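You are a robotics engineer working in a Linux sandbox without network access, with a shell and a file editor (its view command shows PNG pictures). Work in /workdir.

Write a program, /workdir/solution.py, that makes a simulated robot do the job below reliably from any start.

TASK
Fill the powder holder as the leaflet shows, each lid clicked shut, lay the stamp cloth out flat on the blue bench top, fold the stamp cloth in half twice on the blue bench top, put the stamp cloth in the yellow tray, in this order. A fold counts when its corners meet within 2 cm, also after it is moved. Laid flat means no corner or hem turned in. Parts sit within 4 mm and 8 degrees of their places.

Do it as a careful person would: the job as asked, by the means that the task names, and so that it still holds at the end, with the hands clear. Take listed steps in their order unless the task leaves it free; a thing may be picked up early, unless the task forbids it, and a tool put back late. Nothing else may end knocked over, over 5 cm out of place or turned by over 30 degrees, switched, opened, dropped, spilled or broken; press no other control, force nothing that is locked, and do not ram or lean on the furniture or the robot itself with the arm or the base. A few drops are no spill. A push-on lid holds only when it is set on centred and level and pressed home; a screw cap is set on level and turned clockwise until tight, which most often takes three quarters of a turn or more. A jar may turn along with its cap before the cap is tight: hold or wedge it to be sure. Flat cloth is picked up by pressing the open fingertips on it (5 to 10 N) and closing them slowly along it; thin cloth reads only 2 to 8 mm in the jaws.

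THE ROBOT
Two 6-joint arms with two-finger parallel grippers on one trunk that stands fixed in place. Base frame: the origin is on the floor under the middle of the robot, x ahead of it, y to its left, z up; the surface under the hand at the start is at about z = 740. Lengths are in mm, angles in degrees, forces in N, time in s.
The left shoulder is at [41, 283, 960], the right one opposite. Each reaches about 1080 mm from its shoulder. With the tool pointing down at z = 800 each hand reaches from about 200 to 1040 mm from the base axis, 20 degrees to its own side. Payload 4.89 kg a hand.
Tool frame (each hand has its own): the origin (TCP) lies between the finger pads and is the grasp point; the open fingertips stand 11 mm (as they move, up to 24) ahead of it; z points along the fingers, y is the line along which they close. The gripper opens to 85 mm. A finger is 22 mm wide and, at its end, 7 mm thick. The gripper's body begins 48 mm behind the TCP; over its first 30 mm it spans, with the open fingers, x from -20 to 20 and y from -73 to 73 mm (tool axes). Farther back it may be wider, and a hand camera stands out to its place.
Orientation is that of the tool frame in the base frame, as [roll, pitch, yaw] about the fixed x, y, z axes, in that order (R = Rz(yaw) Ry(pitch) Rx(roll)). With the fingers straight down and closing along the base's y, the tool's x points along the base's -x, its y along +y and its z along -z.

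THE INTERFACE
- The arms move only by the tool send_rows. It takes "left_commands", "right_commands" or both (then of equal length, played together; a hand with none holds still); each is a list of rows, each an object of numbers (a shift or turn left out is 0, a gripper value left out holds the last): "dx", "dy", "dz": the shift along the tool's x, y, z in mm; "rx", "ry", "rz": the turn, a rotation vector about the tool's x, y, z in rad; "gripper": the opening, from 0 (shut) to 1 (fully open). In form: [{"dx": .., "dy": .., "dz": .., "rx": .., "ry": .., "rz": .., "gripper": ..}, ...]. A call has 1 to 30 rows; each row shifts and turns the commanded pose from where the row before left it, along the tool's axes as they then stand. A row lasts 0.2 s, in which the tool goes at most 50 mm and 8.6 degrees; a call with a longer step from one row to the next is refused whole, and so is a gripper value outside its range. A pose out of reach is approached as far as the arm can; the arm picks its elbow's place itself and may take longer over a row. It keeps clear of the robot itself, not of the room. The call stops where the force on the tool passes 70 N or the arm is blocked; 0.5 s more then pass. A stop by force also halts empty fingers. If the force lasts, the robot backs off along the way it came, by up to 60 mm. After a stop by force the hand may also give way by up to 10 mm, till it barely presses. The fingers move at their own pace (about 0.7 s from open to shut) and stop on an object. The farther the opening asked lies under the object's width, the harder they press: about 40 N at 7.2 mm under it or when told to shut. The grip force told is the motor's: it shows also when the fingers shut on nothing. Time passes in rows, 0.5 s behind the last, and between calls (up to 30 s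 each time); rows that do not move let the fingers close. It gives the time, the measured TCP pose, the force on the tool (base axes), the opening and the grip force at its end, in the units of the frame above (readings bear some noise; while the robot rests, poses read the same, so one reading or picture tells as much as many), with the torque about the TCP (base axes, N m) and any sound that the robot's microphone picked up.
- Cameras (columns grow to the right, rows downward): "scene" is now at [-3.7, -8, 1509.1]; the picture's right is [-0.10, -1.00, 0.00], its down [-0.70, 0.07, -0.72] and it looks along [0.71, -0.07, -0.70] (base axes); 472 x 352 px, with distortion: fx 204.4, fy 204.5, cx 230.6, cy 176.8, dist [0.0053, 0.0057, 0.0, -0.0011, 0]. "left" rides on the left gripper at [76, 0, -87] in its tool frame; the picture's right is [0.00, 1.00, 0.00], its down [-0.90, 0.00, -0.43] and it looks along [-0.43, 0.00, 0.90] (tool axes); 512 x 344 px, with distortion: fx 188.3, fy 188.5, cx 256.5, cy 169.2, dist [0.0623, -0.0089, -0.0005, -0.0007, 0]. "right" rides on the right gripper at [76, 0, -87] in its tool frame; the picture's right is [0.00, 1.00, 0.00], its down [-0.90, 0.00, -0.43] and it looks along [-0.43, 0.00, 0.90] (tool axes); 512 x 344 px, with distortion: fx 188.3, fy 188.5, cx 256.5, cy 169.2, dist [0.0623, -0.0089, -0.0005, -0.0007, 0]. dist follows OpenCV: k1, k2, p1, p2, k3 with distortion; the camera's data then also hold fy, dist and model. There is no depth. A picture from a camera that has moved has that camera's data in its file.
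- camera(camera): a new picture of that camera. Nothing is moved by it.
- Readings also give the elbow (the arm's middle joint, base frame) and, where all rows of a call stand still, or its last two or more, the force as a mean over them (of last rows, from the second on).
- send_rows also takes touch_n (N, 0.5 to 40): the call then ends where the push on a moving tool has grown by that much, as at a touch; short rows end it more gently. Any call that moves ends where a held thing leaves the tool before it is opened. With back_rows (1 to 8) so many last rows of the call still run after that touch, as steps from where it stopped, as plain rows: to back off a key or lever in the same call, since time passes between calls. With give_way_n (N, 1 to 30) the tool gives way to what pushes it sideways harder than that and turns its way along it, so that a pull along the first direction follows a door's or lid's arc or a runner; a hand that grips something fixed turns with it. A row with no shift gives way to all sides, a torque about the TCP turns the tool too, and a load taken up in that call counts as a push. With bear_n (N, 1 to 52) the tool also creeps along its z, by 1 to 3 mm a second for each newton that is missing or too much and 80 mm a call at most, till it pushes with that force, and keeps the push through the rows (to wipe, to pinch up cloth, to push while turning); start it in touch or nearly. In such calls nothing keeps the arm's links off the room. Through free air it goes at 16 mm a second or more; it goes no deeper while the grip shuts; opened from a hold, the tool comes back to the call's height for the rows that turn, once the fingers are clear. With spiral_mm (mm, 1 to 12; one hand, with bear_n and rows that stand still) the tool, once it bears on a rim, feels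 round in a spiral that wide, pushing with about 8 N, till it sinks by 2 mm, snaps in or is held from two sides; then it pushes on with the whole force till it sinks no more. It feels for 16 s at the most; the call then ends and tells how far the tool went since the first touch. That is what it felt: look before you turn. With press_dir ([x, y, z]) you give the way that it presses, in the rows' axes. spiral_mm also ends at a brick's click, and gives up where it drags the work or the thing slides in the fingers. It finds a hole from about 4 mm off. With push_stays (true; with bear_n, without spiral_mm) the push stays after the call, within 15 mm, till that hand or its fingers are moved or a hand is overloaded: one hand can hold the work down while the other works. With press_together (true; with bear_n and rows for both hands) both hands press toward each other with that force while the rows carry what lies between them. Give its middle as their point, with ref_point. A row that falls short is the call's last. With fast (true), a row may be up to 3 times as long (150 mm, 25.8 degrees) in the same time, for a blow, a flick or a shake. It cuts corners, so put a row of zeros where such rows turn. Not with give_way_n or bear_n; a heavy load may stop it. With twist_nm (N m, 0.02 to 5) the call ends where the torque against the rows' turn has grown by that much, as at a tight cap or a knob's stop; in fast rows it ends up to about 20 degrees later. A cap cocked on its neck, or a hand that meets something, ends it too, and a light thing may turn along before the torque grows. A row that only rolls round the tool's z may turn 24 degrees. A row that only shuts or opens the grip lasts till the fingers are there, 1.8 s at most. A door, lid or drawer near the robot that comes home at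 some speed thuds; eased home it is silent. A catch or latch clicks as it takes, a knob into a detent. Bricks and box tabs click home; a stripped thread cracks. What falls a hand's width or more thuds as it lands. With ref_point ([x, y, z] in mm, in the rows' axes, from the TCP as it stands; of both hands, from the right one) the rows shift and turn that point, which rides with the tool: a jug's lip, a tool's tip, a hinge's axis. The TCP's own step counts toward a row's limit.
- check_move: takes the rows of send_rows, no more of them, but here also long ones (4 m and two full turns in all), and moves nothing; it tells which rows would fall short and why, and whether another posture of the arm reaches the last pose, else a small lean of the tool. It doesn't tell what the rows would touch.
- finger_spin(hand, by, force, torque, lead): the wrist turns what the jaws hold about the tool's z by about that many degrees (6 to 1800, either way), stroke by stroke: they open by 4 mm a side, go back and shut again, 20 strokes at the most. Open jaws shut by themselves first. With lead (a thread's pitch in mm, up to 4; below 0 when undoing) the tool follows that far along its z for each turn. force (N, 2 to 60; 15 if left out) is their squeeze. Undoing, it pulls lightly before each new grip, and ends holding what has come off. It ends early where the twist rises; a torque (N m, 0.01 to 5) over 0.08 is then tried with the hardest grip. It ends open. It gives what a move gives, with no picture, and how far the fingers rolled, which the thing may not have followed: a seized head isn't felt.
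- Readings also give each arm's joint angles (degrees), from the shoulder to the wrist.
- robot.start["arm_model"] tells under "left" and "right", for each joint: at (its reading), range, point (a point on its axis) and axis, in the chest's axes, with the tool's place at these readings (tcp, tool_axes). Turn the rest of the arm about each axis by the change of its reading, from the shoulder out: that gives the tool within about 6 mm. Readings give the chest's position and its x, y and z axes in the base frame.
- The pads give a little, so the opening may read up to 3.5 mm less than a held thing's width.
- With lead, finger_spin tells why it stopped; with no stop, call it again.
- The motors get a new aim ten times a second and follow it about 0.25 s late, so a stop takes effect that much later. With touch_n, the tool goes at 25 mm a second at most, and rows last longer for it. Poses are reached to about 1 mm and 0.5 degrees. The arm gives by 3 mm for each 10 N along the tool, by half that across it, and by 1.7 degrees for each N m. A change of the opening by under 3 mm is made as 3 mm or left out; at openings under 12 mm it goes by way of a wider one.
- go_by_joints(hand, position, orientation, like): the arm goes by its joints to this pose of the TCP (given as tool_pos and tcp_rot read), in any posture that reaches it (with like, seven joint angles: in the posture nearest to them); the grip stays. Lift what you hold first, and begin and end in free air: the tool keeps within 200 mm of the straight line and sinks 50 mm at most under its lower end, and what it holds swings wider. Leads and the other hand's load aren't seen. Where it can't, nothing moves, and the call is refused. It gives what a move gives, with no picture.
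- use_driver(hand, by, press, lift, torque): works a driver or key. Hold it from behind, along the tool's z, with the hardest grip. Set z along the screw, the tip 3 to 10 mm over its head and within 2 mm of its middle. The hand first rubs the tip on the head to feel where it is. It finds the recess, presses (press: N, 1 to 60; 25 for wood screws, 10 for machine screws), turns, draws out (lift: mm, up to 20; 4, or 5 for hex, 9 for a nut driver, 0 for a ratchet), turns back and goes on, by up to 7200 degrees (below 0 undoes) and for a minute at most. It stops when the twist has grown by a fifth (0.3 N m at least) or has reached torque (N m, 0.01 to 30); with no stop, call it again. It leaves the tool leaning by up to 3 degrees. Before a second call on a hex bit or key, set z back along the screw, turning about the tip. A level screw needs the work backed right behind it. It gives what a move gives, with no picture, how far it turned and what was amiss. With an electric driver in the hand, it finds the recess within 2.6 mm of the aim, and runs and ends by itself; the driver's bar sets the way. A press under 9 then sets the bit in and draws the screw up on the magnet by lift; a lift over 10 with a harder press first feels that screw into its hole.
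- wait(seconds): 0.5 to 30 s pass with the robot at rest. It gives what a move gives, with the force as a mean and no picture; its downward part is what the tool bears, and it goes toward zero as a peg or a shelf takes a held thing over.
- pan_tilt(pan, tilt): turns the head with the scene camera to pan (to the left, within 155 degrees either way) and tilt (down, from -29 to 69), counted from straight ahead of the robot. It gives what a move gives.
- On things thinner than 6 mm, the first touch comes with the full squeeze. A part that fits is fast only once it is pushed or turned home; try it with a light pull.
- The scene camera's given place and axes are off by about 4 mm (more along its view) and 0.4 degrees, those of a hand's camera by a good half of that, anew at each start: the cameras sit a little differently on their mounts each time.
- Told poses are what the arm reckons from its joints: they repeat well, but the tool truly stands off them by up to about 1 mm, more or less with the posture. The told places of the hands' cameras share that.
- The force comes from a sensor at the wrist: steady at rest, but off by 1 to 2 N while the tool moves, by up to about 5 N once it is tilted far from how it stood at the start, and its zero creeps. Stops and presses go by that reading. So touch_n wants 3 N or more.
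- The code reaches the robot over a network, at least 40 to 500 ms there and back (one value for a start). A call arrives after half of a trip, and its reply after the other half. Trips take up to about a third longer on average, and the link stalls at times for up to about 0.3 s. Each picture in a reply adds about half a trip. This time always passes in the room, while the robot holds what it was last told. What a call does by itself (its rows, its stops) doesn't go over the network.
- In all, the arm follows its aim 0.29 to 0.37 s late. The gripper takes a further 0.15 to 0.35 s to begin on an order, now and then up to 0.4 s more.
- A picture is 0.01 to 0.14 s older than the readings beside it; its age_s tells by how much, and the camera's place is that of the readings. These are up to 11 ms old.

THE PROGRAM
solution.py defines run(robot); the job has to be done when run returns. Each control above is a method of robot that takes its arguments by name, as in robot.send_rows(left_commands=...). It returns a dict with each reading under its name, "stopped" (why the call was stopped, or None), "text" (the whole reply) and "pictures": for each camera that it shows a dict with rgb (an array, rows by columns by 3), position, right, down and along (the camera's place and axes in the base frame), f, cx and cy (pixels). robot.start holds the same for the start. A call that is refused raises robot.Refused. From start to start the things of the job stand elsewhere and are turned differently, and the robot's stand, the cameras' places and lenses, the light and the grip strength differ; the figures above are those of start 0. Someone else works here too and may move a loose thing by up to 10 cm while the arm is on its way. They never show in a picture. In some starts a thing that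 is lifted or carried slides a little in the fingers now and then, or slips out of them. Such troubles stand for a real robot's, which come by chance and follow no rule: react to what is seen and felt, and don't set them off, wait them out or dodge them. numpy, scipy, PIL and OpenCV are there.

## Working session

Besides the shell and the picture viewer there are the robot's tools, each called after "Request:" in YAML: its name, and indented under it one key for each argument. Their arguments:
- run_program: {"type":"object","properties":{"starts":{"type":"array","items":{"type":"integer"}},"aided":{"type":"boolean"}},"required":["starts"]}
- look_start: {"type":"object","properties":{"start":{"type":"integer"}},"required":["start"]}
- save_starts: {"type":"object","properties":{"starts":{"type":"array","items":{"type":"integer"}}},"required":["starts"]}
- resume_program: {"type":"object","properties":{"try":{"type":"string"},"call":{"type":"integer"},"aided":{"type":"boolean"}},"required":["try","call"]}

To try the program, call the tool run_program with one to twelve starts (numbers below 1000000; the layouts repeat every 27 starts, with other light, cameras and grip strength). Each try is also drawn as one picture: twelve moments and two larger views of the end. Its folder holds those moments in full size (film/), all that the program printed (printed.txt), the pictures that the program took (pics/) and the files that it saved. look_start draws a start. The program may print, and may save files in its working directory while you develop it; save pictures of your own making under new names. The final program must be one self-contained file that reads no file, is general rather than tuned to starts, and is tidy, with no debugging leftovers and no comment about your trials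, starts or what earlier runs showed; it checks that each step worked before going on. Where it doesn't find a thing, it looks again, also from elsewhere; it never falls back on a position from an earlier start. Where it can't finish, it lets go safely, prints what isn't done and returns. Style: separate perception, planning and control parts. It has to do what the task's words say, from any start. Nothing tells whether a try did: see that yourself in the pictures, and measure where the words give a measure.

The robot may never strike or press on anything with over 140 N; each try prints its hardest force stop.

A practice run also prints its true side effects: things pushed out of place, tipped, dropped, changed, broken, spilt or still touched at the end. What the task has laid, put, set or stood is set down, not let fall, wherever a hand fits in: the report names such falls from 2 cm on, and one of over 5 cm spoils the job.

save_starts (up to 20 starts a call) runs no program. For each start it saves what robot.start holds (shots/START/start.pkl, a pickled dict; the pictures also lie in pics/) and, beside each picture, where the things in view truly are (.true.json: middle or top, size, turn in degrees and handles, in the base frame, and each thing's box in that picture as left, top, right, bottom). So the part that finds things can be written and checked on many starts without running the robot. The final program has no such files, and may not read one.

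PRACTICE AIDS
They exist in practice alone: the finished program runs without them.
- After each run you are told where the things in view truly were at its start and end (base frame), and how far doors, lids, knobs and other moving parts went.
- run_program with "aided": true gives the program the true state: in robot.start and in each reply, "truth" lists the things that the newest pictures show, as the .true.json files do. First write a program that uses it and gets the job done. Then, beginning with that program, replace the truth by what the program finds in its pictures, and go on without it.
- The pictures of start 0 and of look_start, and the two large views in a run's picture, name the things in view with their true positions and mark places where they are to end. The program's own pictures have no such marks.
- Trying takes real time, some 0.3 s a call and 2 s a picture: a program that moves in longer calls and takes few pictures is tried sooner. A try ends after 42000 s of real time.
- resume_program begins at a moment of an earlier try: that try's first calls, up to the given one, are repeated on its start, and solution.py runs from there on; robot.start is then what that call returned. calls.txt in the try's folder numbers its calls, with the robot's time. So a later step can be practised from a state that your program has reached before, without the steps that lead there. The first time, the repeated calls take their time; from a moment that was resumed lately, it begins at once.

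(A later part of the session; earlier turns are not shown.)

```bash
cd /workdir && ls runs 2>/dev/null | tail -3; ls | head -50; cat dev/cl.sh; bash dev/cl.sh 025 665 2>&1 | tail -70
```

```text
025_start663
025_start664
025_start665
dev
pics
runs
shots
solution.py
src
start0
tmp
#!/bin/bash
# cloth part of logs: dev/cl.sh RUN START...
r=$1; shift; for s in "$@"; do echo == $s; sed -n '/CLOTH line/,$p' /workdir/runs/${r}_start$s/log.txt | grep -v -E '^  File|^    [a-z~^ ]|Traceback|^END|^$|^survey|^CLOTH|Runtime' | sed -E 's/ e -?[0-9.]+$//; s/ p[0-9]+ t/ t/; s/\.0\b//g; s/, /,/g; s/ open / o/; s/ top / h/' | cut -c1-${W:-200}; done
  shove [-154,1] 2
L22 t1001 0.255 [149,125,147,126] g6 | [[118,66,4],[116,71,5],[122,74,1],[123,70,3]] o0.26 h17 d [5,7,4,6,9,7]
  entry 145 len 125 148 [55,-0,0] [55,-0,28]
   TROUBLE ('the fingers have no good hold of the cloth',)  pic 80
L23 t1035 0.255 [149,125,148,124] g5 | [[119,67,4],[115,71,5],[122,74,1],[123,70,3]] o0.26 h18 d [5,8,4,5,8,8]
  ledge 8
STOW
  shove [-0,0] 0
L24 t1052 0.255 [149,125,147,124] g5 | [[119,67,4],[115,71,5],[122,74,1],[123,70,3]] o0.26 h18 d [5,8,4,5,8,8]
  entry 145 len 125 148 [55,-0,0] [55,-0,28]
  take 65 [3.6] [2]
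   hang [[14,40],[15,32],[-11,63],[6,55]] [-130,-123,-122,-128] 3.2
   laid [[125,41],[121,33],[115,61],[122,52]] [-10,-7,-12,-10] 3.6
  end [225,-413,18,-28,3.6]
L25 t1085 0.251 [145,135,155,111] g12 | [[97,-374,8],[104,-371,11],[94,-396,6],[92,-385,8]] o0.28 h24 d [8,27,11,12,22,18]
  pinch ('corner',[[125,-388]],[[18,0]])
  trail [44,4] 
L26 t1122 0.285 [257,101,217,86] g38 | [[286,-69,27],[300,-63,20],[111,-108,30],[113,-58,14]] o0.29 h34 d [16,194,52,173,179,187]
  pinch ('heap',[[151,-47],[309,-26]],[[-59,0],[88,30]])
  trail [3.2,2.8] 
L27 t1166 0.450 [300,117,242,140] g48 | [[225,-70,3],[185,-49,7],[122,166,1],[212,173,8]] o0.46 h37 d [45,224,90,243,257,223]
  pinch ('heap',[[139,145],[144,-46]],[[-43,0],[29,0]])
L28 t1187 0.445 [323,115,222,159] g32 | [[224,-71,3],[191,-54,4],[120,158,6],[207,171,8]] o0.46 h36 d [37,223,87,242,251,225]
  pinch ('heap',[[142,136],[146,-47]],[[-45,0],[24,0]])
  trail [2.4,2.4] 
L29 t1229 0.630 [295,205,255,142] g27 | [[139,-146,8],[270,-83,24],[219,109,11],[83,103,1]] o0.62 h32 d [146,199,136,255,267,264]
LAY_BY_HEM
L30 t1246 0.626 [289,199,261,143] g23 | [[-10,-148,3],[128,-116,22],[113,83,11],[-22,103,-5]] o0.62 h23 d [142,199,137,251,261,266]
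  take 65 [2,3.2] [2,4]
  trail [2,3.2] 
L31 t1282 0.938 [284,247,287,231] g12 | [[339,-129,21],[119,-161,1],[67,128,3],[313,146,1]] o0.94 h21 d [223,293,246,276,374,363]
  pinch ('hem',[[299,110],[83,93]],[[6,0],[2,10]])
  trail [2.4,2.4] 
L32 t1324 0.838 [247,242,249,248] g4 | [[35,139,1],[29,-100,1],[235,-114,7],[241,132,3]] o0.85 h7 d [239,206,246,206,322,314]
LAY_BY_HEM
L33 t1339 0.836 [249,243,248,246] g4 | [[-21,140,-3],[-20,-100,-7],[186,-107,6],[186,137,3]] o0.87 h7 d [240,206,244,207,322,314]
  take 65 [1.6,1.6] [0,1]
  trail [1.6,1.6] 
L34 t1371 1.005 [296,244,298,245] g3 | [[295,135,7],[294,-109,9],[-1,-114,4],[-1,132,1]] o1 h9 d [244,295,246,296,386,381]
FOLD
L35 t1386 1.001 [295,243,298,245] g3 | [[279,135,7],[279,-108,9],[-17,-113,3],[-16,133,-1]] o1 h9 d [243,296,246,295,386,381]
  take 65 [1.6,1.6] [2,2]
  end [270,114,8,0,1.6] [269,-94,9,0,1.6]
L36 t1408 0.511 [246,147,251,151] g4 | [[286,135,3],[281,-109,2],[281,-110,4],[280,137,5]] o0.51 h12 d [244,2,247,6,245,246]
FOLD
  shove [-237,-126] 91
L37 t1422 0.500 [244,146,248,149] g6 | [[-24,92,-4],[219,85,2],[219,85,4],[-27,86,2]] o0.5 h9 d [243,2,246,9,243,246]
  take 65 [2.4,2.4] [6,4]
  end [199,63,10,-21,2.8] [190,-39,10,-21,2.4]
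L38 t1445 0.255 [149,122,152,124] g3 | [[222,82,11],[230,81,2],[230,82,4],[226,76,6]] o0.27 h17 d [12,2,7,8,10,7]
  ledge 8
STOW
  shove [-131,-0] 2
L39 t1464 0.258 [149,123,152,125] g4 | [[91,86,10],[100,85,3],[100,85,4],[96,79,6]] o0.27 h17 d [11,1,7,9,10,7]
  entry 145 len 103 124 [55,-0,0] [55,-0,28]
   TROUBLE ('the fingers have no good hold of the cloth',)  pic 108
L40 t1496 0.256 [148,122,152,125] g3 | [[91,85,10],[100,85,3],[100,85,5],[96,79,6]] o0.27 h17 d [11,2,7,8,10,7]
  ledge 10
STOW
  shove [-2,-0] 1
L41 t1512 0.257 [149,123,152,125] g4 | [[90,86,10],[100,85,3],[99,85,5],[95,80,6]] o0.27 h17 d [12,2,6,8,10,7]
  entry 144 len 103 124 [54,-0,0] [54,-0,28]
   TROUBLE ('the fingers have no good hold of the cloth',)  pic 117
L42 t1546 0.256 [148,123,153,124] g3 | [[90,86,10],[100,85,3],[99,85,5],[95,80,6]] o0.27 h17 d [12,2,6,8,10,7]
  ledge 10
STOW
  shove [-3,-1] 1
L43 t1565 0.257 [149,122,152,125] g4 | [[88,86,10],[98,85,3],[97,86,5],[93,80,6]] o0.27 h17 d [12,2,7,8,10,7]
  entry 145 len 101 124 [55,-0,0] [55,-0,28]
   TROUBLE ('the fingers have no good hold of the cloth',)  pic 126
```

```bash
cd /workdir && cat src/e_body.py src/c2_cloth_sight.py
```

```text
# ======================================================================================
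# Control: the arms.
# ======================================================================================

def other(hand):
    return HANDS[hand == 'left']


class Trouble(Exception):
    """A step that did not go as planned."""


class Body:
    """Moves the hands along poses of the base frame, and takes their pictures."""

    def __init__(self, robot):
        self.robot = robot
        self.state = robot.start
        self.cast = dict.fromkeys(HANDS)
        self.mount = {}
        self.heard = ''

    def pose(self, hand):
        axes = Rotation.from_euler('xyz', self.state[hand + '_tcp_rot'], degrees=True).as_matrix()
        return unwound(hand, pose_from(self.state[hand + '_tool_pos'], axes))

    def width(self, hand):
        return self.state[hand + '_width']

    def force(self, hand):
        return np.array(self.state[hand + '_contact_force'])

    def look(self, hand):
        view = View(self.robot.camera(camera=hand)['pictures'][hand], self.cast[hand], self.mount.get(hand))
        self.cast[hand] = view.cast
        return view

    def send(self, rows, **options):
        """Plays rows for one or both hands; tells whether they ran to their end."""
        for k in range(0, len(next(iter(rows.values()))), 30):
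            try:
                self.state = self.robot.send_rows(**{h + '_commands': r[k:k + 30] for h, r in rows.items()}, **options)
            except self.robot.Refused as refusal:
                raise Trouble('the robot refused a move') from refusal
            self.heard += str(self.state.get('heard') or '')
            if self.state['stopped'] or 'out of reach' in self.state['text']:
                return False
        return True

    def go(self, paths, grip=None, step=45.0, swing=8.0, **options):
        """Takes each hand through its poses, the hands keeping time; tells whether they arrived."""
        tracks = {h: np.vstack([self.pose(h), unwound(h, np.atleast_2d(p))]) for h, p in paths.items()}
        legs = [np.diff(track, axis=0) for track in tracks.values()]
        lengths = [np.maximum(np.linalg.norm(leg[:, :3], axis=1) / step, np.linalg.norm(leg[:, 3:], axis=1) / swing)
                   for leg in legs]
        counts = np.ceil(np.max(lengths, 0)).astype(int).clip(1)
        rows = {}
        for hand, track in tracks.items():
            poses = np.vstack([track[0]] + [np.linspace(a, b, n + 1)[1:] for a, b, n in zip(track, track[1:], counts)])
            axes = axes_of(poses)
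            shifts = np.einsum('nji,nj->ni', axes[:-1], np.diff(poses[:, :3], axis=0))
            turns = Rotation.from_matrix(axes[:-1].transpose(0, 2, 1) @ axes[1:]).as_rotvec()
            rows[hand] = [dict(zip(('dx', 'dy', 'dz', 'rx', 'ry', 'rz'), row))
                          for row in np.hstack([shifts, turns]).tolist()]
            if grip is not None:
                rows[hand][0]['gripper'] = grip / OPEN
        if swing > 8.5 or step > 49:
            options['fast'] = True
        return self.send(rows, **options)

    def grip(self, hands, *openings, before=0, **options):
        """Sets the fingers to the openings in turn, after `before` rows at rest."""
        rows = [{'dz': 0.0}] * before + [{'gripper': opening / OPEN} for opening in openings] + [{'dz': 0.0}]
        return self.send({hand: rows for hand in hands}, **options)

    def bear_down(self, hand, force, **options):
        """Presses straight down with that force, from a touch."""
        down = axes_of(self.pose(hand)).T @ -UP
        return self.send({hand: [{'dz': 0.0}] * 8}, bear_n=force, press_dir=down.tolist(), **options)

    def travel(self, goals, blocks, grip=None, height=TRAVEL_Z, load=()):
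        """Takes the hands to their goals, together where there is room for that, else in turn."""
        routes = {hand: route(hand, self.pose(hand), goal, max(self.width(hand), grip or 0), blocks, height, load)
                  for hand, goal in goals.items()}
        if any(poses is None for poses in routes.values()):
            raise Trouble('there is no free way for the hand')
        for stages in ([HANDS], [HANDS[:1], HANDS[1:]], [HANDS[1:], HANDS[:1]]):
            now = {hand: self.pose(hand) for hand in HANDS}
            least = min(15, hands_apart(*now.values()) - 1)
            for stage in stages:
                ways = {h: traced(routes[h]) if h in stage and h in routes else now[h][None] for h in HANDS}
                if hands_apart(*ways.values(), opening=60).min() < least:
                    break
                now = {hand: ways[hand][-1] for hand in HANDS}
            else:
                for paths in ({h: routes[h][1:] for h in stage if h in routes} for stage in stages):
                    if paths and not self.go(paths, grip, *((36, 8) if load else (60, 18))):
                        raise Trouble('the hand was stopped on its way')
                return
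        raise Trouble("the hands are in each other's way")

    def parked(self, hand):
        """A pose out of the other hand's way."""
        return np.array([*PARKED[hand], np.clip(self.pose(hand)[3], -120, 120), 0, 0])

    def go_alone(self, hand, goal, blocks, grip=None, height=TRAVEL_Z):
        """Takes one hand to its goal and the other out of its way."""
        self.travel({hand: goal, other(hand): self.parked(other(hand))}, blocks, grip, height)

    def clear_hands(self):
        """Sets down whatever the hands hold, lets go of it and lifts them off the bench."""
        for hand in HANDS:
            pose, width = self.pose(hand), self.width(hand)
            if self.state[hand + '_grip_force'] > 10 and width > 1:
                self.go({hand: shifted(pose, dz=min(BENCH_Z + 24 - pose[2], -1))}, touch_n=4)
                self.grip([hand], min(width + 16, OPEN))
            pose = self.pose(hand)
            if pose[2] < SIGHT_Z - 5:
                self.go({hand: [drawn_in(hand, shifted(pose, dz=z)) for z in (15, SIGHT_Z + 10 - pose[2])]})


# ======================================================================================
# Perception: the cloth.
# ======================================================================================

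CLOTH_SIZE = np.array([297.0, 244.0])


class Cloth:
    """The cloth's outline on the bench, and the four-sided figure that fits it best.

    The figure's corners and the outline's tips go counter-clockwise, a long side first.
    """

    def __init__(self, outline, whole, view, z):
        self.outline, self.whole, self.view, self.z = outline, whole, view, z
        moments = cv2.moments(outline)
        self.centre = np.array([moments['m10'], moments['m01']]) / moments['m00']
        self.spread = moments['m00'] / CLOTH_SIZE.prod()
        _, size, turn = cv2.minAreaRect(outline)
        self.size = np.sort(size)[::-1]
        self.turn = turn if size[0] > size[1] else turn + 90
        self.ends = [int(np.argmax(outline @ heading(self.turn + a))) for a in (225, 315, 45, 135)]
        self.tips = outline[self.ends].astype(float)
        lines = [self._side(self.ends[k], self.ends[(k + 1) % 4]) for k in range(4)]
        crossings = np.array([np.cross(lines[k - 1], lines[k]) for k in range(4)])
        self.corners = crossings[:, :2] / np.where(np.abs(crossings[:, 2:]) > 1e-6, crossings[:, 2:], 1e-6)
        self.sides = np.linalg.norm(np.roll(self.corners, -1, 0) - self.corners, axis=1)
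        self.gaps = np.linalg.norm(self.corners - self.tips, axis=1)

    @classmethod
    def seen_in(cls, view, near, z):
        """The largest patch of the cloth's colour round that place, or None."""
        low = np.asarray(near[:2]) - 330
        points = at_height(plan_grid(low, low + 660, 1.0), z)
        clear = view.sample(view.clear, points)
        patch = cv2.GaussianBlur(view.sample(view.likeness('purple', 0.18), points) * clear, (0, 0), 1) > 0.5
        patch = cv2.morphologyEx(np.uint8(patch), cv2.MORPH_OPEN, np.ones((3, 3)))
        contours, _ = cv2.findContours(patch, cv2.RETR_EXTERNAL, cv2.CHAIN_APPROX_NONE)
        contour = max(contours, key=cv2.contourArea, default=None)
        if contour is None or cv2.contourArea(contour) < 4000:
            return None
        cells = contour[:, 0, ::-1]
        whole = cv2.erode(clear, np.ones((9, 9)), borderValue=0)[tuple(cells.T)].min() > 0.5
        outline = np.float32(ndimage.gaussian_filter1d(cells + low, 1.5, axis=0, mode='wrap'))
        return cls(outline if cv2.contourArea(outline, True) > 0 else outline[::-1].copy(), whole, view, z)

    def _side(self, first, last):
        """The line, as [a, b, c] of ax + by + c = 0, along the outline between two of its points."""
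        count = max((last - first) % len(self.outline), 8)
        points = self.outline[(first + np.arange(count // 12, count - count // 12)) % len(self.outline)]
        vx, vy, x, y = cv2.fitLine(points, cv2.DIST_HUBER, 1.0, 0.01, 0.01).ravel()
        return np.array([-vy, vx, vy * x - vx * y], float)

    def side(self, k):
        return self.corners[[k % 4, (k + 1) % 4]]

    def side_facing(self, way, among=range(4)):
        """The number of the figure's side that faces that way most nearly."""
        return max(among, key=lambda k: -left_of(unit(np.diff(self.side(k), axis=0)[0])) @ way)

    def is_spread(self):
        return self.spread > 0.94 and self.gaps.max() < 24

    def is_flat(self):
        return self.spread > 0.965 and self.gaps.max() < 9 and (self.sides > np.tile(CLOTH_SIZE, 2) - 7.5).all()

    def is_folded(self, times):
        """Whether it is as small a rectangle as a cloth that is neatly halved once or twice."""
        for shares in ((0.5, 1), (1, 0.5)) if times == 1 else ((0.5, 0.5),):
            size = np.tile(np.sort(CLOTH_SIZE * shares)[::-1], 2)
            excess = self.sides - size
            if (excess < np.where(size > 200, 11, 8.5)).all() and excess.min() > -13:
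                return self.gaps.max() < (13 if times == 1 else 10) and self.ledge() < 13
        return False

    def ledge(self):
        """How far an upper layer lies short at worst, told by the shade that it casts on the layer under it."""
        widths, found = np.arange(8, 24), [0]
        for k, way in itertools.product(range(4), (1, -1)):
            along = unit(self.corners[(k + way) % 4] - self.corners[k])
            strip = self.corners[k] + plan_grid((8, 0), (40, 30), 1.0) @ np.array([along, way * left_of(along)])
            light = self.view.sample(self.view.colour, at_height(strip, self.z))[..., 2].mean(0)
            rise = np.minimum(light[widths + 3], light[widths + 6]) - light[widths - 3]
            if rise.max() > 0.08:
                found.append(widths[rise.argmax()])
        return max(found)

    def hanging_side(self, layered):
        """The ends, left first, of the side that faces the robot and of the far one; squared if its layers blur them."""
        side = self.side_facing([-1, 0])
        sides = self.side(side), self.side(side + 2)[::-1]
        way = unit((sides[1] - sides[0]).sum(0))
        return [ends - np.outer((ends - ends.mean(0)) @ way, way) for ends in sides] if layered else sides

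    def overhang(self, front):
        """The left and right ends of the part that stands out over the bench's edge, or None."""
        beyond = self.outline[self.outline[:, 0] < front - 4]
        return beyond[[np.argmax(beyond @ [-1, side]) for side in (1, -1)]] if len(beyond) > 60 else None

    def wedge(self, index, reach):
        """The outline's angle at one of its points, and the way into the cloth from there."""
        ring = np.roll(self.outline, -index, 0) - self.outline[index]
        beyond = np.linalg.norm(ring, axis=1) > reach
        ahead, behind = bearing(ring[beyond.argmax()]), bearing(ring[::-1][beyond[::-1].argmax()])
        angle = (behind - ahead) % 360
        return angle, heading(ahead + angle / 2)

    def points(self):
        """Where the outline is pointed like a corner: (index, how unlike a corner) for each such place."""
        indices = np.arange(0, len(self.outline), 2)
        angles = np.array([[self.wedge(i, reach)[0] for reach in (14, 30)] for i in indices])
        mean = angles.mean(1)
        best = (mean == ndimage.minimum_filter1d(mean, 25, mode='wrap')) & (mean < 145)
        return list(zip(indices[best], np.maximum(angles[best] - [100, 95], 0).mean(1)))

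    def hems(self):
        """Stretches of the outline that look like a whole hem, as (flaw, first index, last index)."""
        found = []
        for (first, first_flaw), (second, second_flaw) in itertools.permutations(self.points(), 2):
            stretch = np.roll(self.outline - self.outline[first], -first, 0)[:(second - first) % len(self.outline) + 1]
            wave = np.abs(stretch @ left_of(unit(stretch[-1]))).max()
            short = CLOTH_SIZE - np.linalg.norm(stretch[-1])
            miss = np.maximum(short - 4, -2 * (short + 6)).clip(0).min()
            if wave < 38 and miss < 30:
                found.append((0.5 * (first_flaw + second_flaw) + 0.5 * wave + miss, first, second))
        return found
```

```bash
cd /workdir && ls runs/025_start665 | head -30; ls runs/025_start665/pics | wc -l; grep -n "" runs/025_start665/calls.txt | tail -30 | cut -c1-260; cat dev/trace.py | head -70
```

```text
calls.txt
film.png
log.txt
pic_001.pkl
pic_002.pkl
pic_003.pkl
pic_004.pkl
pic_005.pkl
pic_006.pkl
pic_007.pkl
pic_008.pkl
pic_009.pkl
pic_010.pkl
pic_011.pkl
pic_012.pkl
pic_013.pkl
pic_014.pkl
pic_015.pkl
pic_016.pkl
pic_017.pkl
pic_018.pkl
pic_019.pkl
pic_020.pkl
pic_021.pkl
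pic_022.pkl
pic_023.pkl
pic_024.pkl
pic_025.pkl
pic_026.pkl
pic_027.pkl
0
679:679 1534.6 s camera
680:680 1536.6 s send_rows
681:681 1536.8 s camera
682:682 1537.2 s camera
683:683 1546.5 s send_rows
684:684 1546.7 s camera
685:685 1550.1 s send_rows
686:686 1550.3 s camera
687:687 1555.5 s send_rows
688:688 1557.1 s send_rows
689:689 1558.7 s send_rows
690:690 1559.8 s send_rows
691:691 1561.4 s send_rows
692:692 1564.7 s send_rows
693:693 1564.9 s camera
694:694 1570.0 s send_rows
695:695 1572.4 s send_rows
696:696 1574.3 s send_rows
697:697 1576.9 s send_rows
698:698 1578.7 s send_rows
699:699 1580.3 s send_rows
700:700 1584.8 s send_rows
701:701 1585.0 s camera
702:702 1585.4 s camera
703:703 1587.9 s send_rows
704:704 1588.2 s camera
705:705 1588.5 s camera
706:706 1590.5 s send_rows
707:707 1590.7 s camera
708:708 1591.0 s camera
# ---- development tracing
TRUE = {}; NOW = {}; N = [0]; PICS = []
NAME = {p: (p.name.replace(' jar', ' powder jar').replace(' lid', ' jar lid').replace('dabber', 'anti static dabber').replace('brush', 'powder brush')) for p in PARTS}
def blook(self, hand):
    p = self.robot.camera(camera=hand); self.state = dict(self.state, truth=p.get('truth', [])); TRUE.update(truth(self))
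    v = self.view = View(p['pictures'][hand], self.cast[hand], self.mount.get(hand)); self.cast[hand] = v.cast; self.pic = p['pictures'][hand]
    PICS.append(dict(pic=self.pic, hand=hand, mount=self.mount.get(hand), cast=v.cast, truth=truth(self), clock=self.state['clock'])); pickle.dump(PICS[-1], open(f'pic_{len(PICS):03d}.pkl', 'wb'))
    return v
Body.look = blook
def hook(cls, name, after, before=None):
    f = getattr(cls, name)
    def g(self, *a, **k):
        if before: before(self, *a, **k)
        r = f(self, *a, **k); after(self, r, *a, **k); return r
    setattr(cls, name, g)
def send(self, rows, **o):
    ok = _send(self, rows, **o); s = self.state
    if not ok and ('touch_n' not in o or 'as much as was asked' not in str(s['stopped'])) and 'spiral_mm' not in o: log('   !', round(s['clock'], 1), str(s['stopped'])[:110], [l[:110] for l in s['text'].split('\n') if 'reach' in l])
    if NOW.get('pose') is not None and ('touch_n' in o or 'bear_n' in o):
        h = next(iter(rows)); NOW['text'] += ' %s%s' % ('T' if 'touch_n' in o else 'B%d' % o['bear_n'], (self.pose(h) - NOW['pose'])[:3].round(1).tolist()) + ('*' if s.get('heard') else '')
        if 'spiral_mm' in o and 'it sank and bears' not in str(s['stopped']): NOW['text'] += ' <' + str(s['stopped'])[28:120] + '>'
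    return ok
Body.send = send
_T = Trouble.__init__
def T_(self, *a): _T(self, *a); log('   TROUBLE', a, NOW.get('text', ''), 'pic', len(PICS)); NOW.update(pose=None, text='')
Trouble.__init__ = T_
def err(name, xy): return (np.array(xy) - TRUE[name]['centre'][:2]).round(1).tolist() if name in TRUE else '?'
hook(World, 'update', lambda s, r, v: log('survey', r, 'pic', len(PICS), 'front', s.front, 'worst', max([0] + [int(np.linalg.norm(err(NAME[p], q))) for p, q in s.loose.items() if NAME[p] in TRUE])))
hook(HolderWork, 'calibrate', lambda s, r, h: (h in s.body.mount and not NOW.get(h)) and (NOW.update({h: 1}), log('mount', h, s.body.mount[h].round(2).tolist())))
hook(HolderWork, 'slide', lambda s, r, c, g: log('holder', s.world.holder.centre.round(), round(s.world.holder.turn), err('powder holder', s.world.holder.centre), 'cost %.1f' % c(s.world.holder.centre[None], np.array([s.world.holder.turn]))[0], 't', round(s.body.state['clock'])))
def picked(s, r, part, carry, end): NOW['text'] = f"{part.name} {r.hand[0]}{-r.pick[4]:.0f} err{err(NAME[part], s.world.loose[part])} w{s.body.width(r.hand)}"
hook(HolderWork, 'pick', picked)
def sighted(s, r, hand, near):
    if NOW.get('part'): NOW['pose'] = grip_pose(s.world.seat(NOW['part']) + UP * NOW['part'].hold, NOW['part'].width, *NOW['carry'].place[3:5]); NOW['part'] = None
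hook(HolderWork, 'sight_holder', sighted)
hook(HolderWork, 'insert', lambda *a: NOW.update(pose=None), lambda s, part, carry: NOW.update(part=part, carry=carry))
hook(HolderWork, 'press_shut', lambda s, r, *a: NOW.update(text=NOW['text'] + ' pressed ' + s.body.heard))
_shows = shows_at
def shows_at(view, part, foot):
    points = at_height(foot[:2] + plan_grid((-1, -1), (1.1, 1.1), 0.25) * part.disc / 2, foot[2] + part.height)
    NOW['text'] += ' seen %.2f' % view.sample(view.likeness(part.colour), points).mean(); return _shows(view, part, foot)
hook(HolderWork, 'advance', lambda s, r, p: (log(round(s.body.state['clock']), NOW['text']), NOW.update(text='')))ls: cannot access 'runs/025_start665/pics': No such file or directory
```

```bash
cd /workdir && for f in runs/02[1-5]_start*/log.txt; do grep -A4 "entry" $f | grep -E "take|TROUBLE|laid" | tr '\n' ' ' | sed -E 's/ +/ /g; s/\.0\b//g' | cut -c1-220 | sed "s|^|$(echo $f | cut -c6-18) |"; echo; done | grep -v '^$' | awk '{print}' | sed -E 's/laid \[\[.*\]\] \[[-0-9, .]*\]//' | cut -c1-150
```

```text
023_start629/  take 65 [4.3] [-2]  4.1 
024_start642/  take 65 [4] [-3]  4 
024_start643/  take 65 [4.4] [1]  4 
024_start644/  take 65 [3.9] [4]  3.9 
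024_start645/  take 65 [3.5] [0]  3.5 
024_start646/  take 65 [4.3] [2]  3.9 
024_start647/  take 65 [8.1] [-1]  3.6 
024_start648/  take 65 [6] [0]  4 
024_start649/  take 65 [4.1] [1]  3.7 
024_start650/  take 65 [3.6] [2]  3.6 
024_start651/  take 65 [4.2] [1]  3.4 
024_start653/  take 65 [12] [-3]  2.4 
025_start654/  take 65 [4.8] [3]  4.8 
025_start655/  take 65 [4.6] [-1]  4.2 
025_start656/  take 65 [4] [2]  4 
025_start657/  take 65 [4.4] [2]  4.4 
025_start658/  take 65 [6] [0]  4 
025_start659/  take 65 [4] [4]  4 
025_start660/  take 65 [4.4] [-1]  4 
025_start661/  take 65 [4.6] [0]  4.6 
025_start662/  take 65 [3.9] [-2]  3.9 
025_start663/  take 65 [4.3] [7]  4.3 
025_start664/  TROUBLE ('the fingers have no good hold of the cloth',) pic 61 take 65 [4.3] [-1]  4 
025_start665/  TROUBLE ('the fingers have no good hold of the cloth',) pic 80 take 65 [3.6] [2]  3.6 TROUBLE ('the fingers have no good hold of the cl
```

```bash
cd /workdir && cat dev/trace2.py | head -80; cat dev/x22.py; cat dev/dbg.py | head -30
```

```text
# ---- cloth tracing
def seen_(self, c):
    b = self.body; name = f'{N[0]:02d}'; N[0] += 1
    snap(b, b.view, name, c.centre); t = truth(b).get('stamp cloth'); s = ''
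    if t:
        q = np.array(t['own_corners']); d = lambda i, j: int(np.linalg.norm(q[i] - q[j]))
        s = f"{(q - [TRUE['blue bench top']['top'][0] - 269, 0, 740]).astype(int).tolist()} open {t['lies_open']} top {t['top_z'] - 740:.0f} d {[d(0,1), d(1,2), d(2,3), d(3,0), d(0,2), d(1,3)]} e {self.world.front - TRUE['blue bench top']['top'][0] + 269:.1f}"
    log(f"L{name} p{len(PICS)} t{b.state['clock']:.0f} {c.spread:.3f} {c.sides.round().astype(int).tolist()} g{c.gaps.max():.0f} | {s}".replace(', ', ','))
hook(ClothWork, 'look', seen_)
hook(ClothWork, '__init__', lambda s, r, *a: log('CLOTH line', s.line, 'mounts', list(s.body.mount)))
W_ = lambda s: [s.body.width(h) for h in HANDS]
hook(ClothWork, 'take', lambda s, r, *a, **k: log('  take', r[1], [s.body.width(h) for h in r[0]], [round(s.body.force(h)[2]) for h in r[0]]))
hook(ClothWork, 'shove', lambda s, r, c, p, g, t=0: log('  shove', np.round(np.array(g) - p), round(t)))
hook(ClothWork, 'tow', lambda s, r, c, e: r or log('  tow refused'))
hook(ClothWork, 'let_go', lambda *a: 0, lambda s, hs, *a: NOW.get('step') in ('fold', 'stow') and log('  end', *[(tip_ahead(0) * axes_of(s.body.pose(h))[:, 2] + s.body.pose(h)[:3] - [s.world.front, 0, 740]).round().astype(int).tolist() + [round(-s.body.pose(h)[5] * SIDE[h] * -1), s.body.width(h)] for h in hs]))
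hook(ClothWork, 'trail', lambda s, r, y, sp, l: log('  trail', NOW.get('w'), W_(s) if np.ptp([NOW['w'], W_(s)], axis=0).max() > 1 else ''), lambda s, *a: NOW.update(w=W_(s)))
_plan_lift = plan_lift
def plan_lift(*a):
    r = _plan_lift(*a); log('  pinch', r and ({3: 'hem', 6: 'corner', 8: 'heap'}[len(r[0].swerves)], (np.round(r[0].points) - [round(a[2]), 0]).tolist(), [r[1][h][3:5].round().tolist() for h in r[1]])); return r
for n_ in ('fold', 'stow', 'lay_by_hem', 'bring_near'): hook(ClothWork, n_, lambda *a: 0, lambda *a, n_=n_: (log(n_.upper()), NOW.update(step=n_)))
_adv = ClothWork.advance
def adv(self):
    NOW.setdefault('t0', self.body.state['clock'])
    if self.body.state['clock'] - NOW['t0'] > LIMIT: raise RuntimeError('time limit')
    r = _adv(self)
    if r: log('DONE')
    return r
ClothWork.advance = adv
LIMIT = 1100
# ---- logging of the corners while the pack is carried; looks round the smoothing
def corners_(b):
    t = truth(b).get('stamp cloth'); return None if not t else np.array(t['own_corners'])
def presmooth(s, c):
    q = corners_(s.body)
    if q is not None and c.gaps.max() > 5.5: log('  gaps', [float(c.gaps[np.linalg.norm(c.corners - p[:2], axis=1).argmin()].round(1)) for p in q])
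    if c.gaps.max() > 5.5: log('SMOOTH', SWEEP_HEIGHT)
hook(ClothWork, 'smooth', lambda *a: 0, presmooth)
hook(ClothWork, 'look', lambda s, c: NOW.update(cloth=c, work=s))
def hang_(s, tag):
    s.body.look('right'); q = corners_(s.body); p = s.body.pose('right'); tip = p[:3] + tip_ahead(0) * axes_of(p)[:, 2]
    if q is not None: log('  ', tag, turned((q - tip)[:, :2], -NOW.get("turn", 0)).round().astype(int).tolist(), (q - tip)[:, 2].round().astype(int).tolist(), s.body.width('right'))
    if SIDEVIEW: s.body.robot.camera(camera='scene')
SIDEVIEW = False
_go = Body.go
def go_(self, paths, *a, **k):
    r = _go(self, paths, *a, **k)
    if NOW.get('step') == 'stow' and k.get('step') in (22, 12) and self.width('right') < 24: hang_(NOW['work'], 'hang' if k['step'] == 22 else 'laid')
    return r
Body.go = go_
_pst = plan_stow
def plan_stow(*a):
    r = _pst(*a)
    if r: NOW['turn'] = r[0]; log('  entry', round(r[0]), 'len', round(a[1]), round(a[2]), r[1][1][3:].round(), r[1][-1][3:].round())
    return r
hook(Cloth, 'ledge', lambda s, r: r and log('  ledge', int(r)))
_route = route
def route(hand, start, goal, opening, blocks, height, load=()):
    r = _route(hand, start, goal, opening, blocks, height, load)
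    if r is None:
        g = unwound(hand, goal)
        log('NOROUTE', hand, np.array(start), g, 'h', height, 'reach', within_reach(hand, start, -3), within_reach(hand, g, -3), np.round(arm_posture(hand, start)[:2]), np.round(arm_posture(hand, g)[:2]), 'cl', clearance(hand, start, opening, blocks, load), clearance(hand, g, opening, blocks, load))
    return r
```

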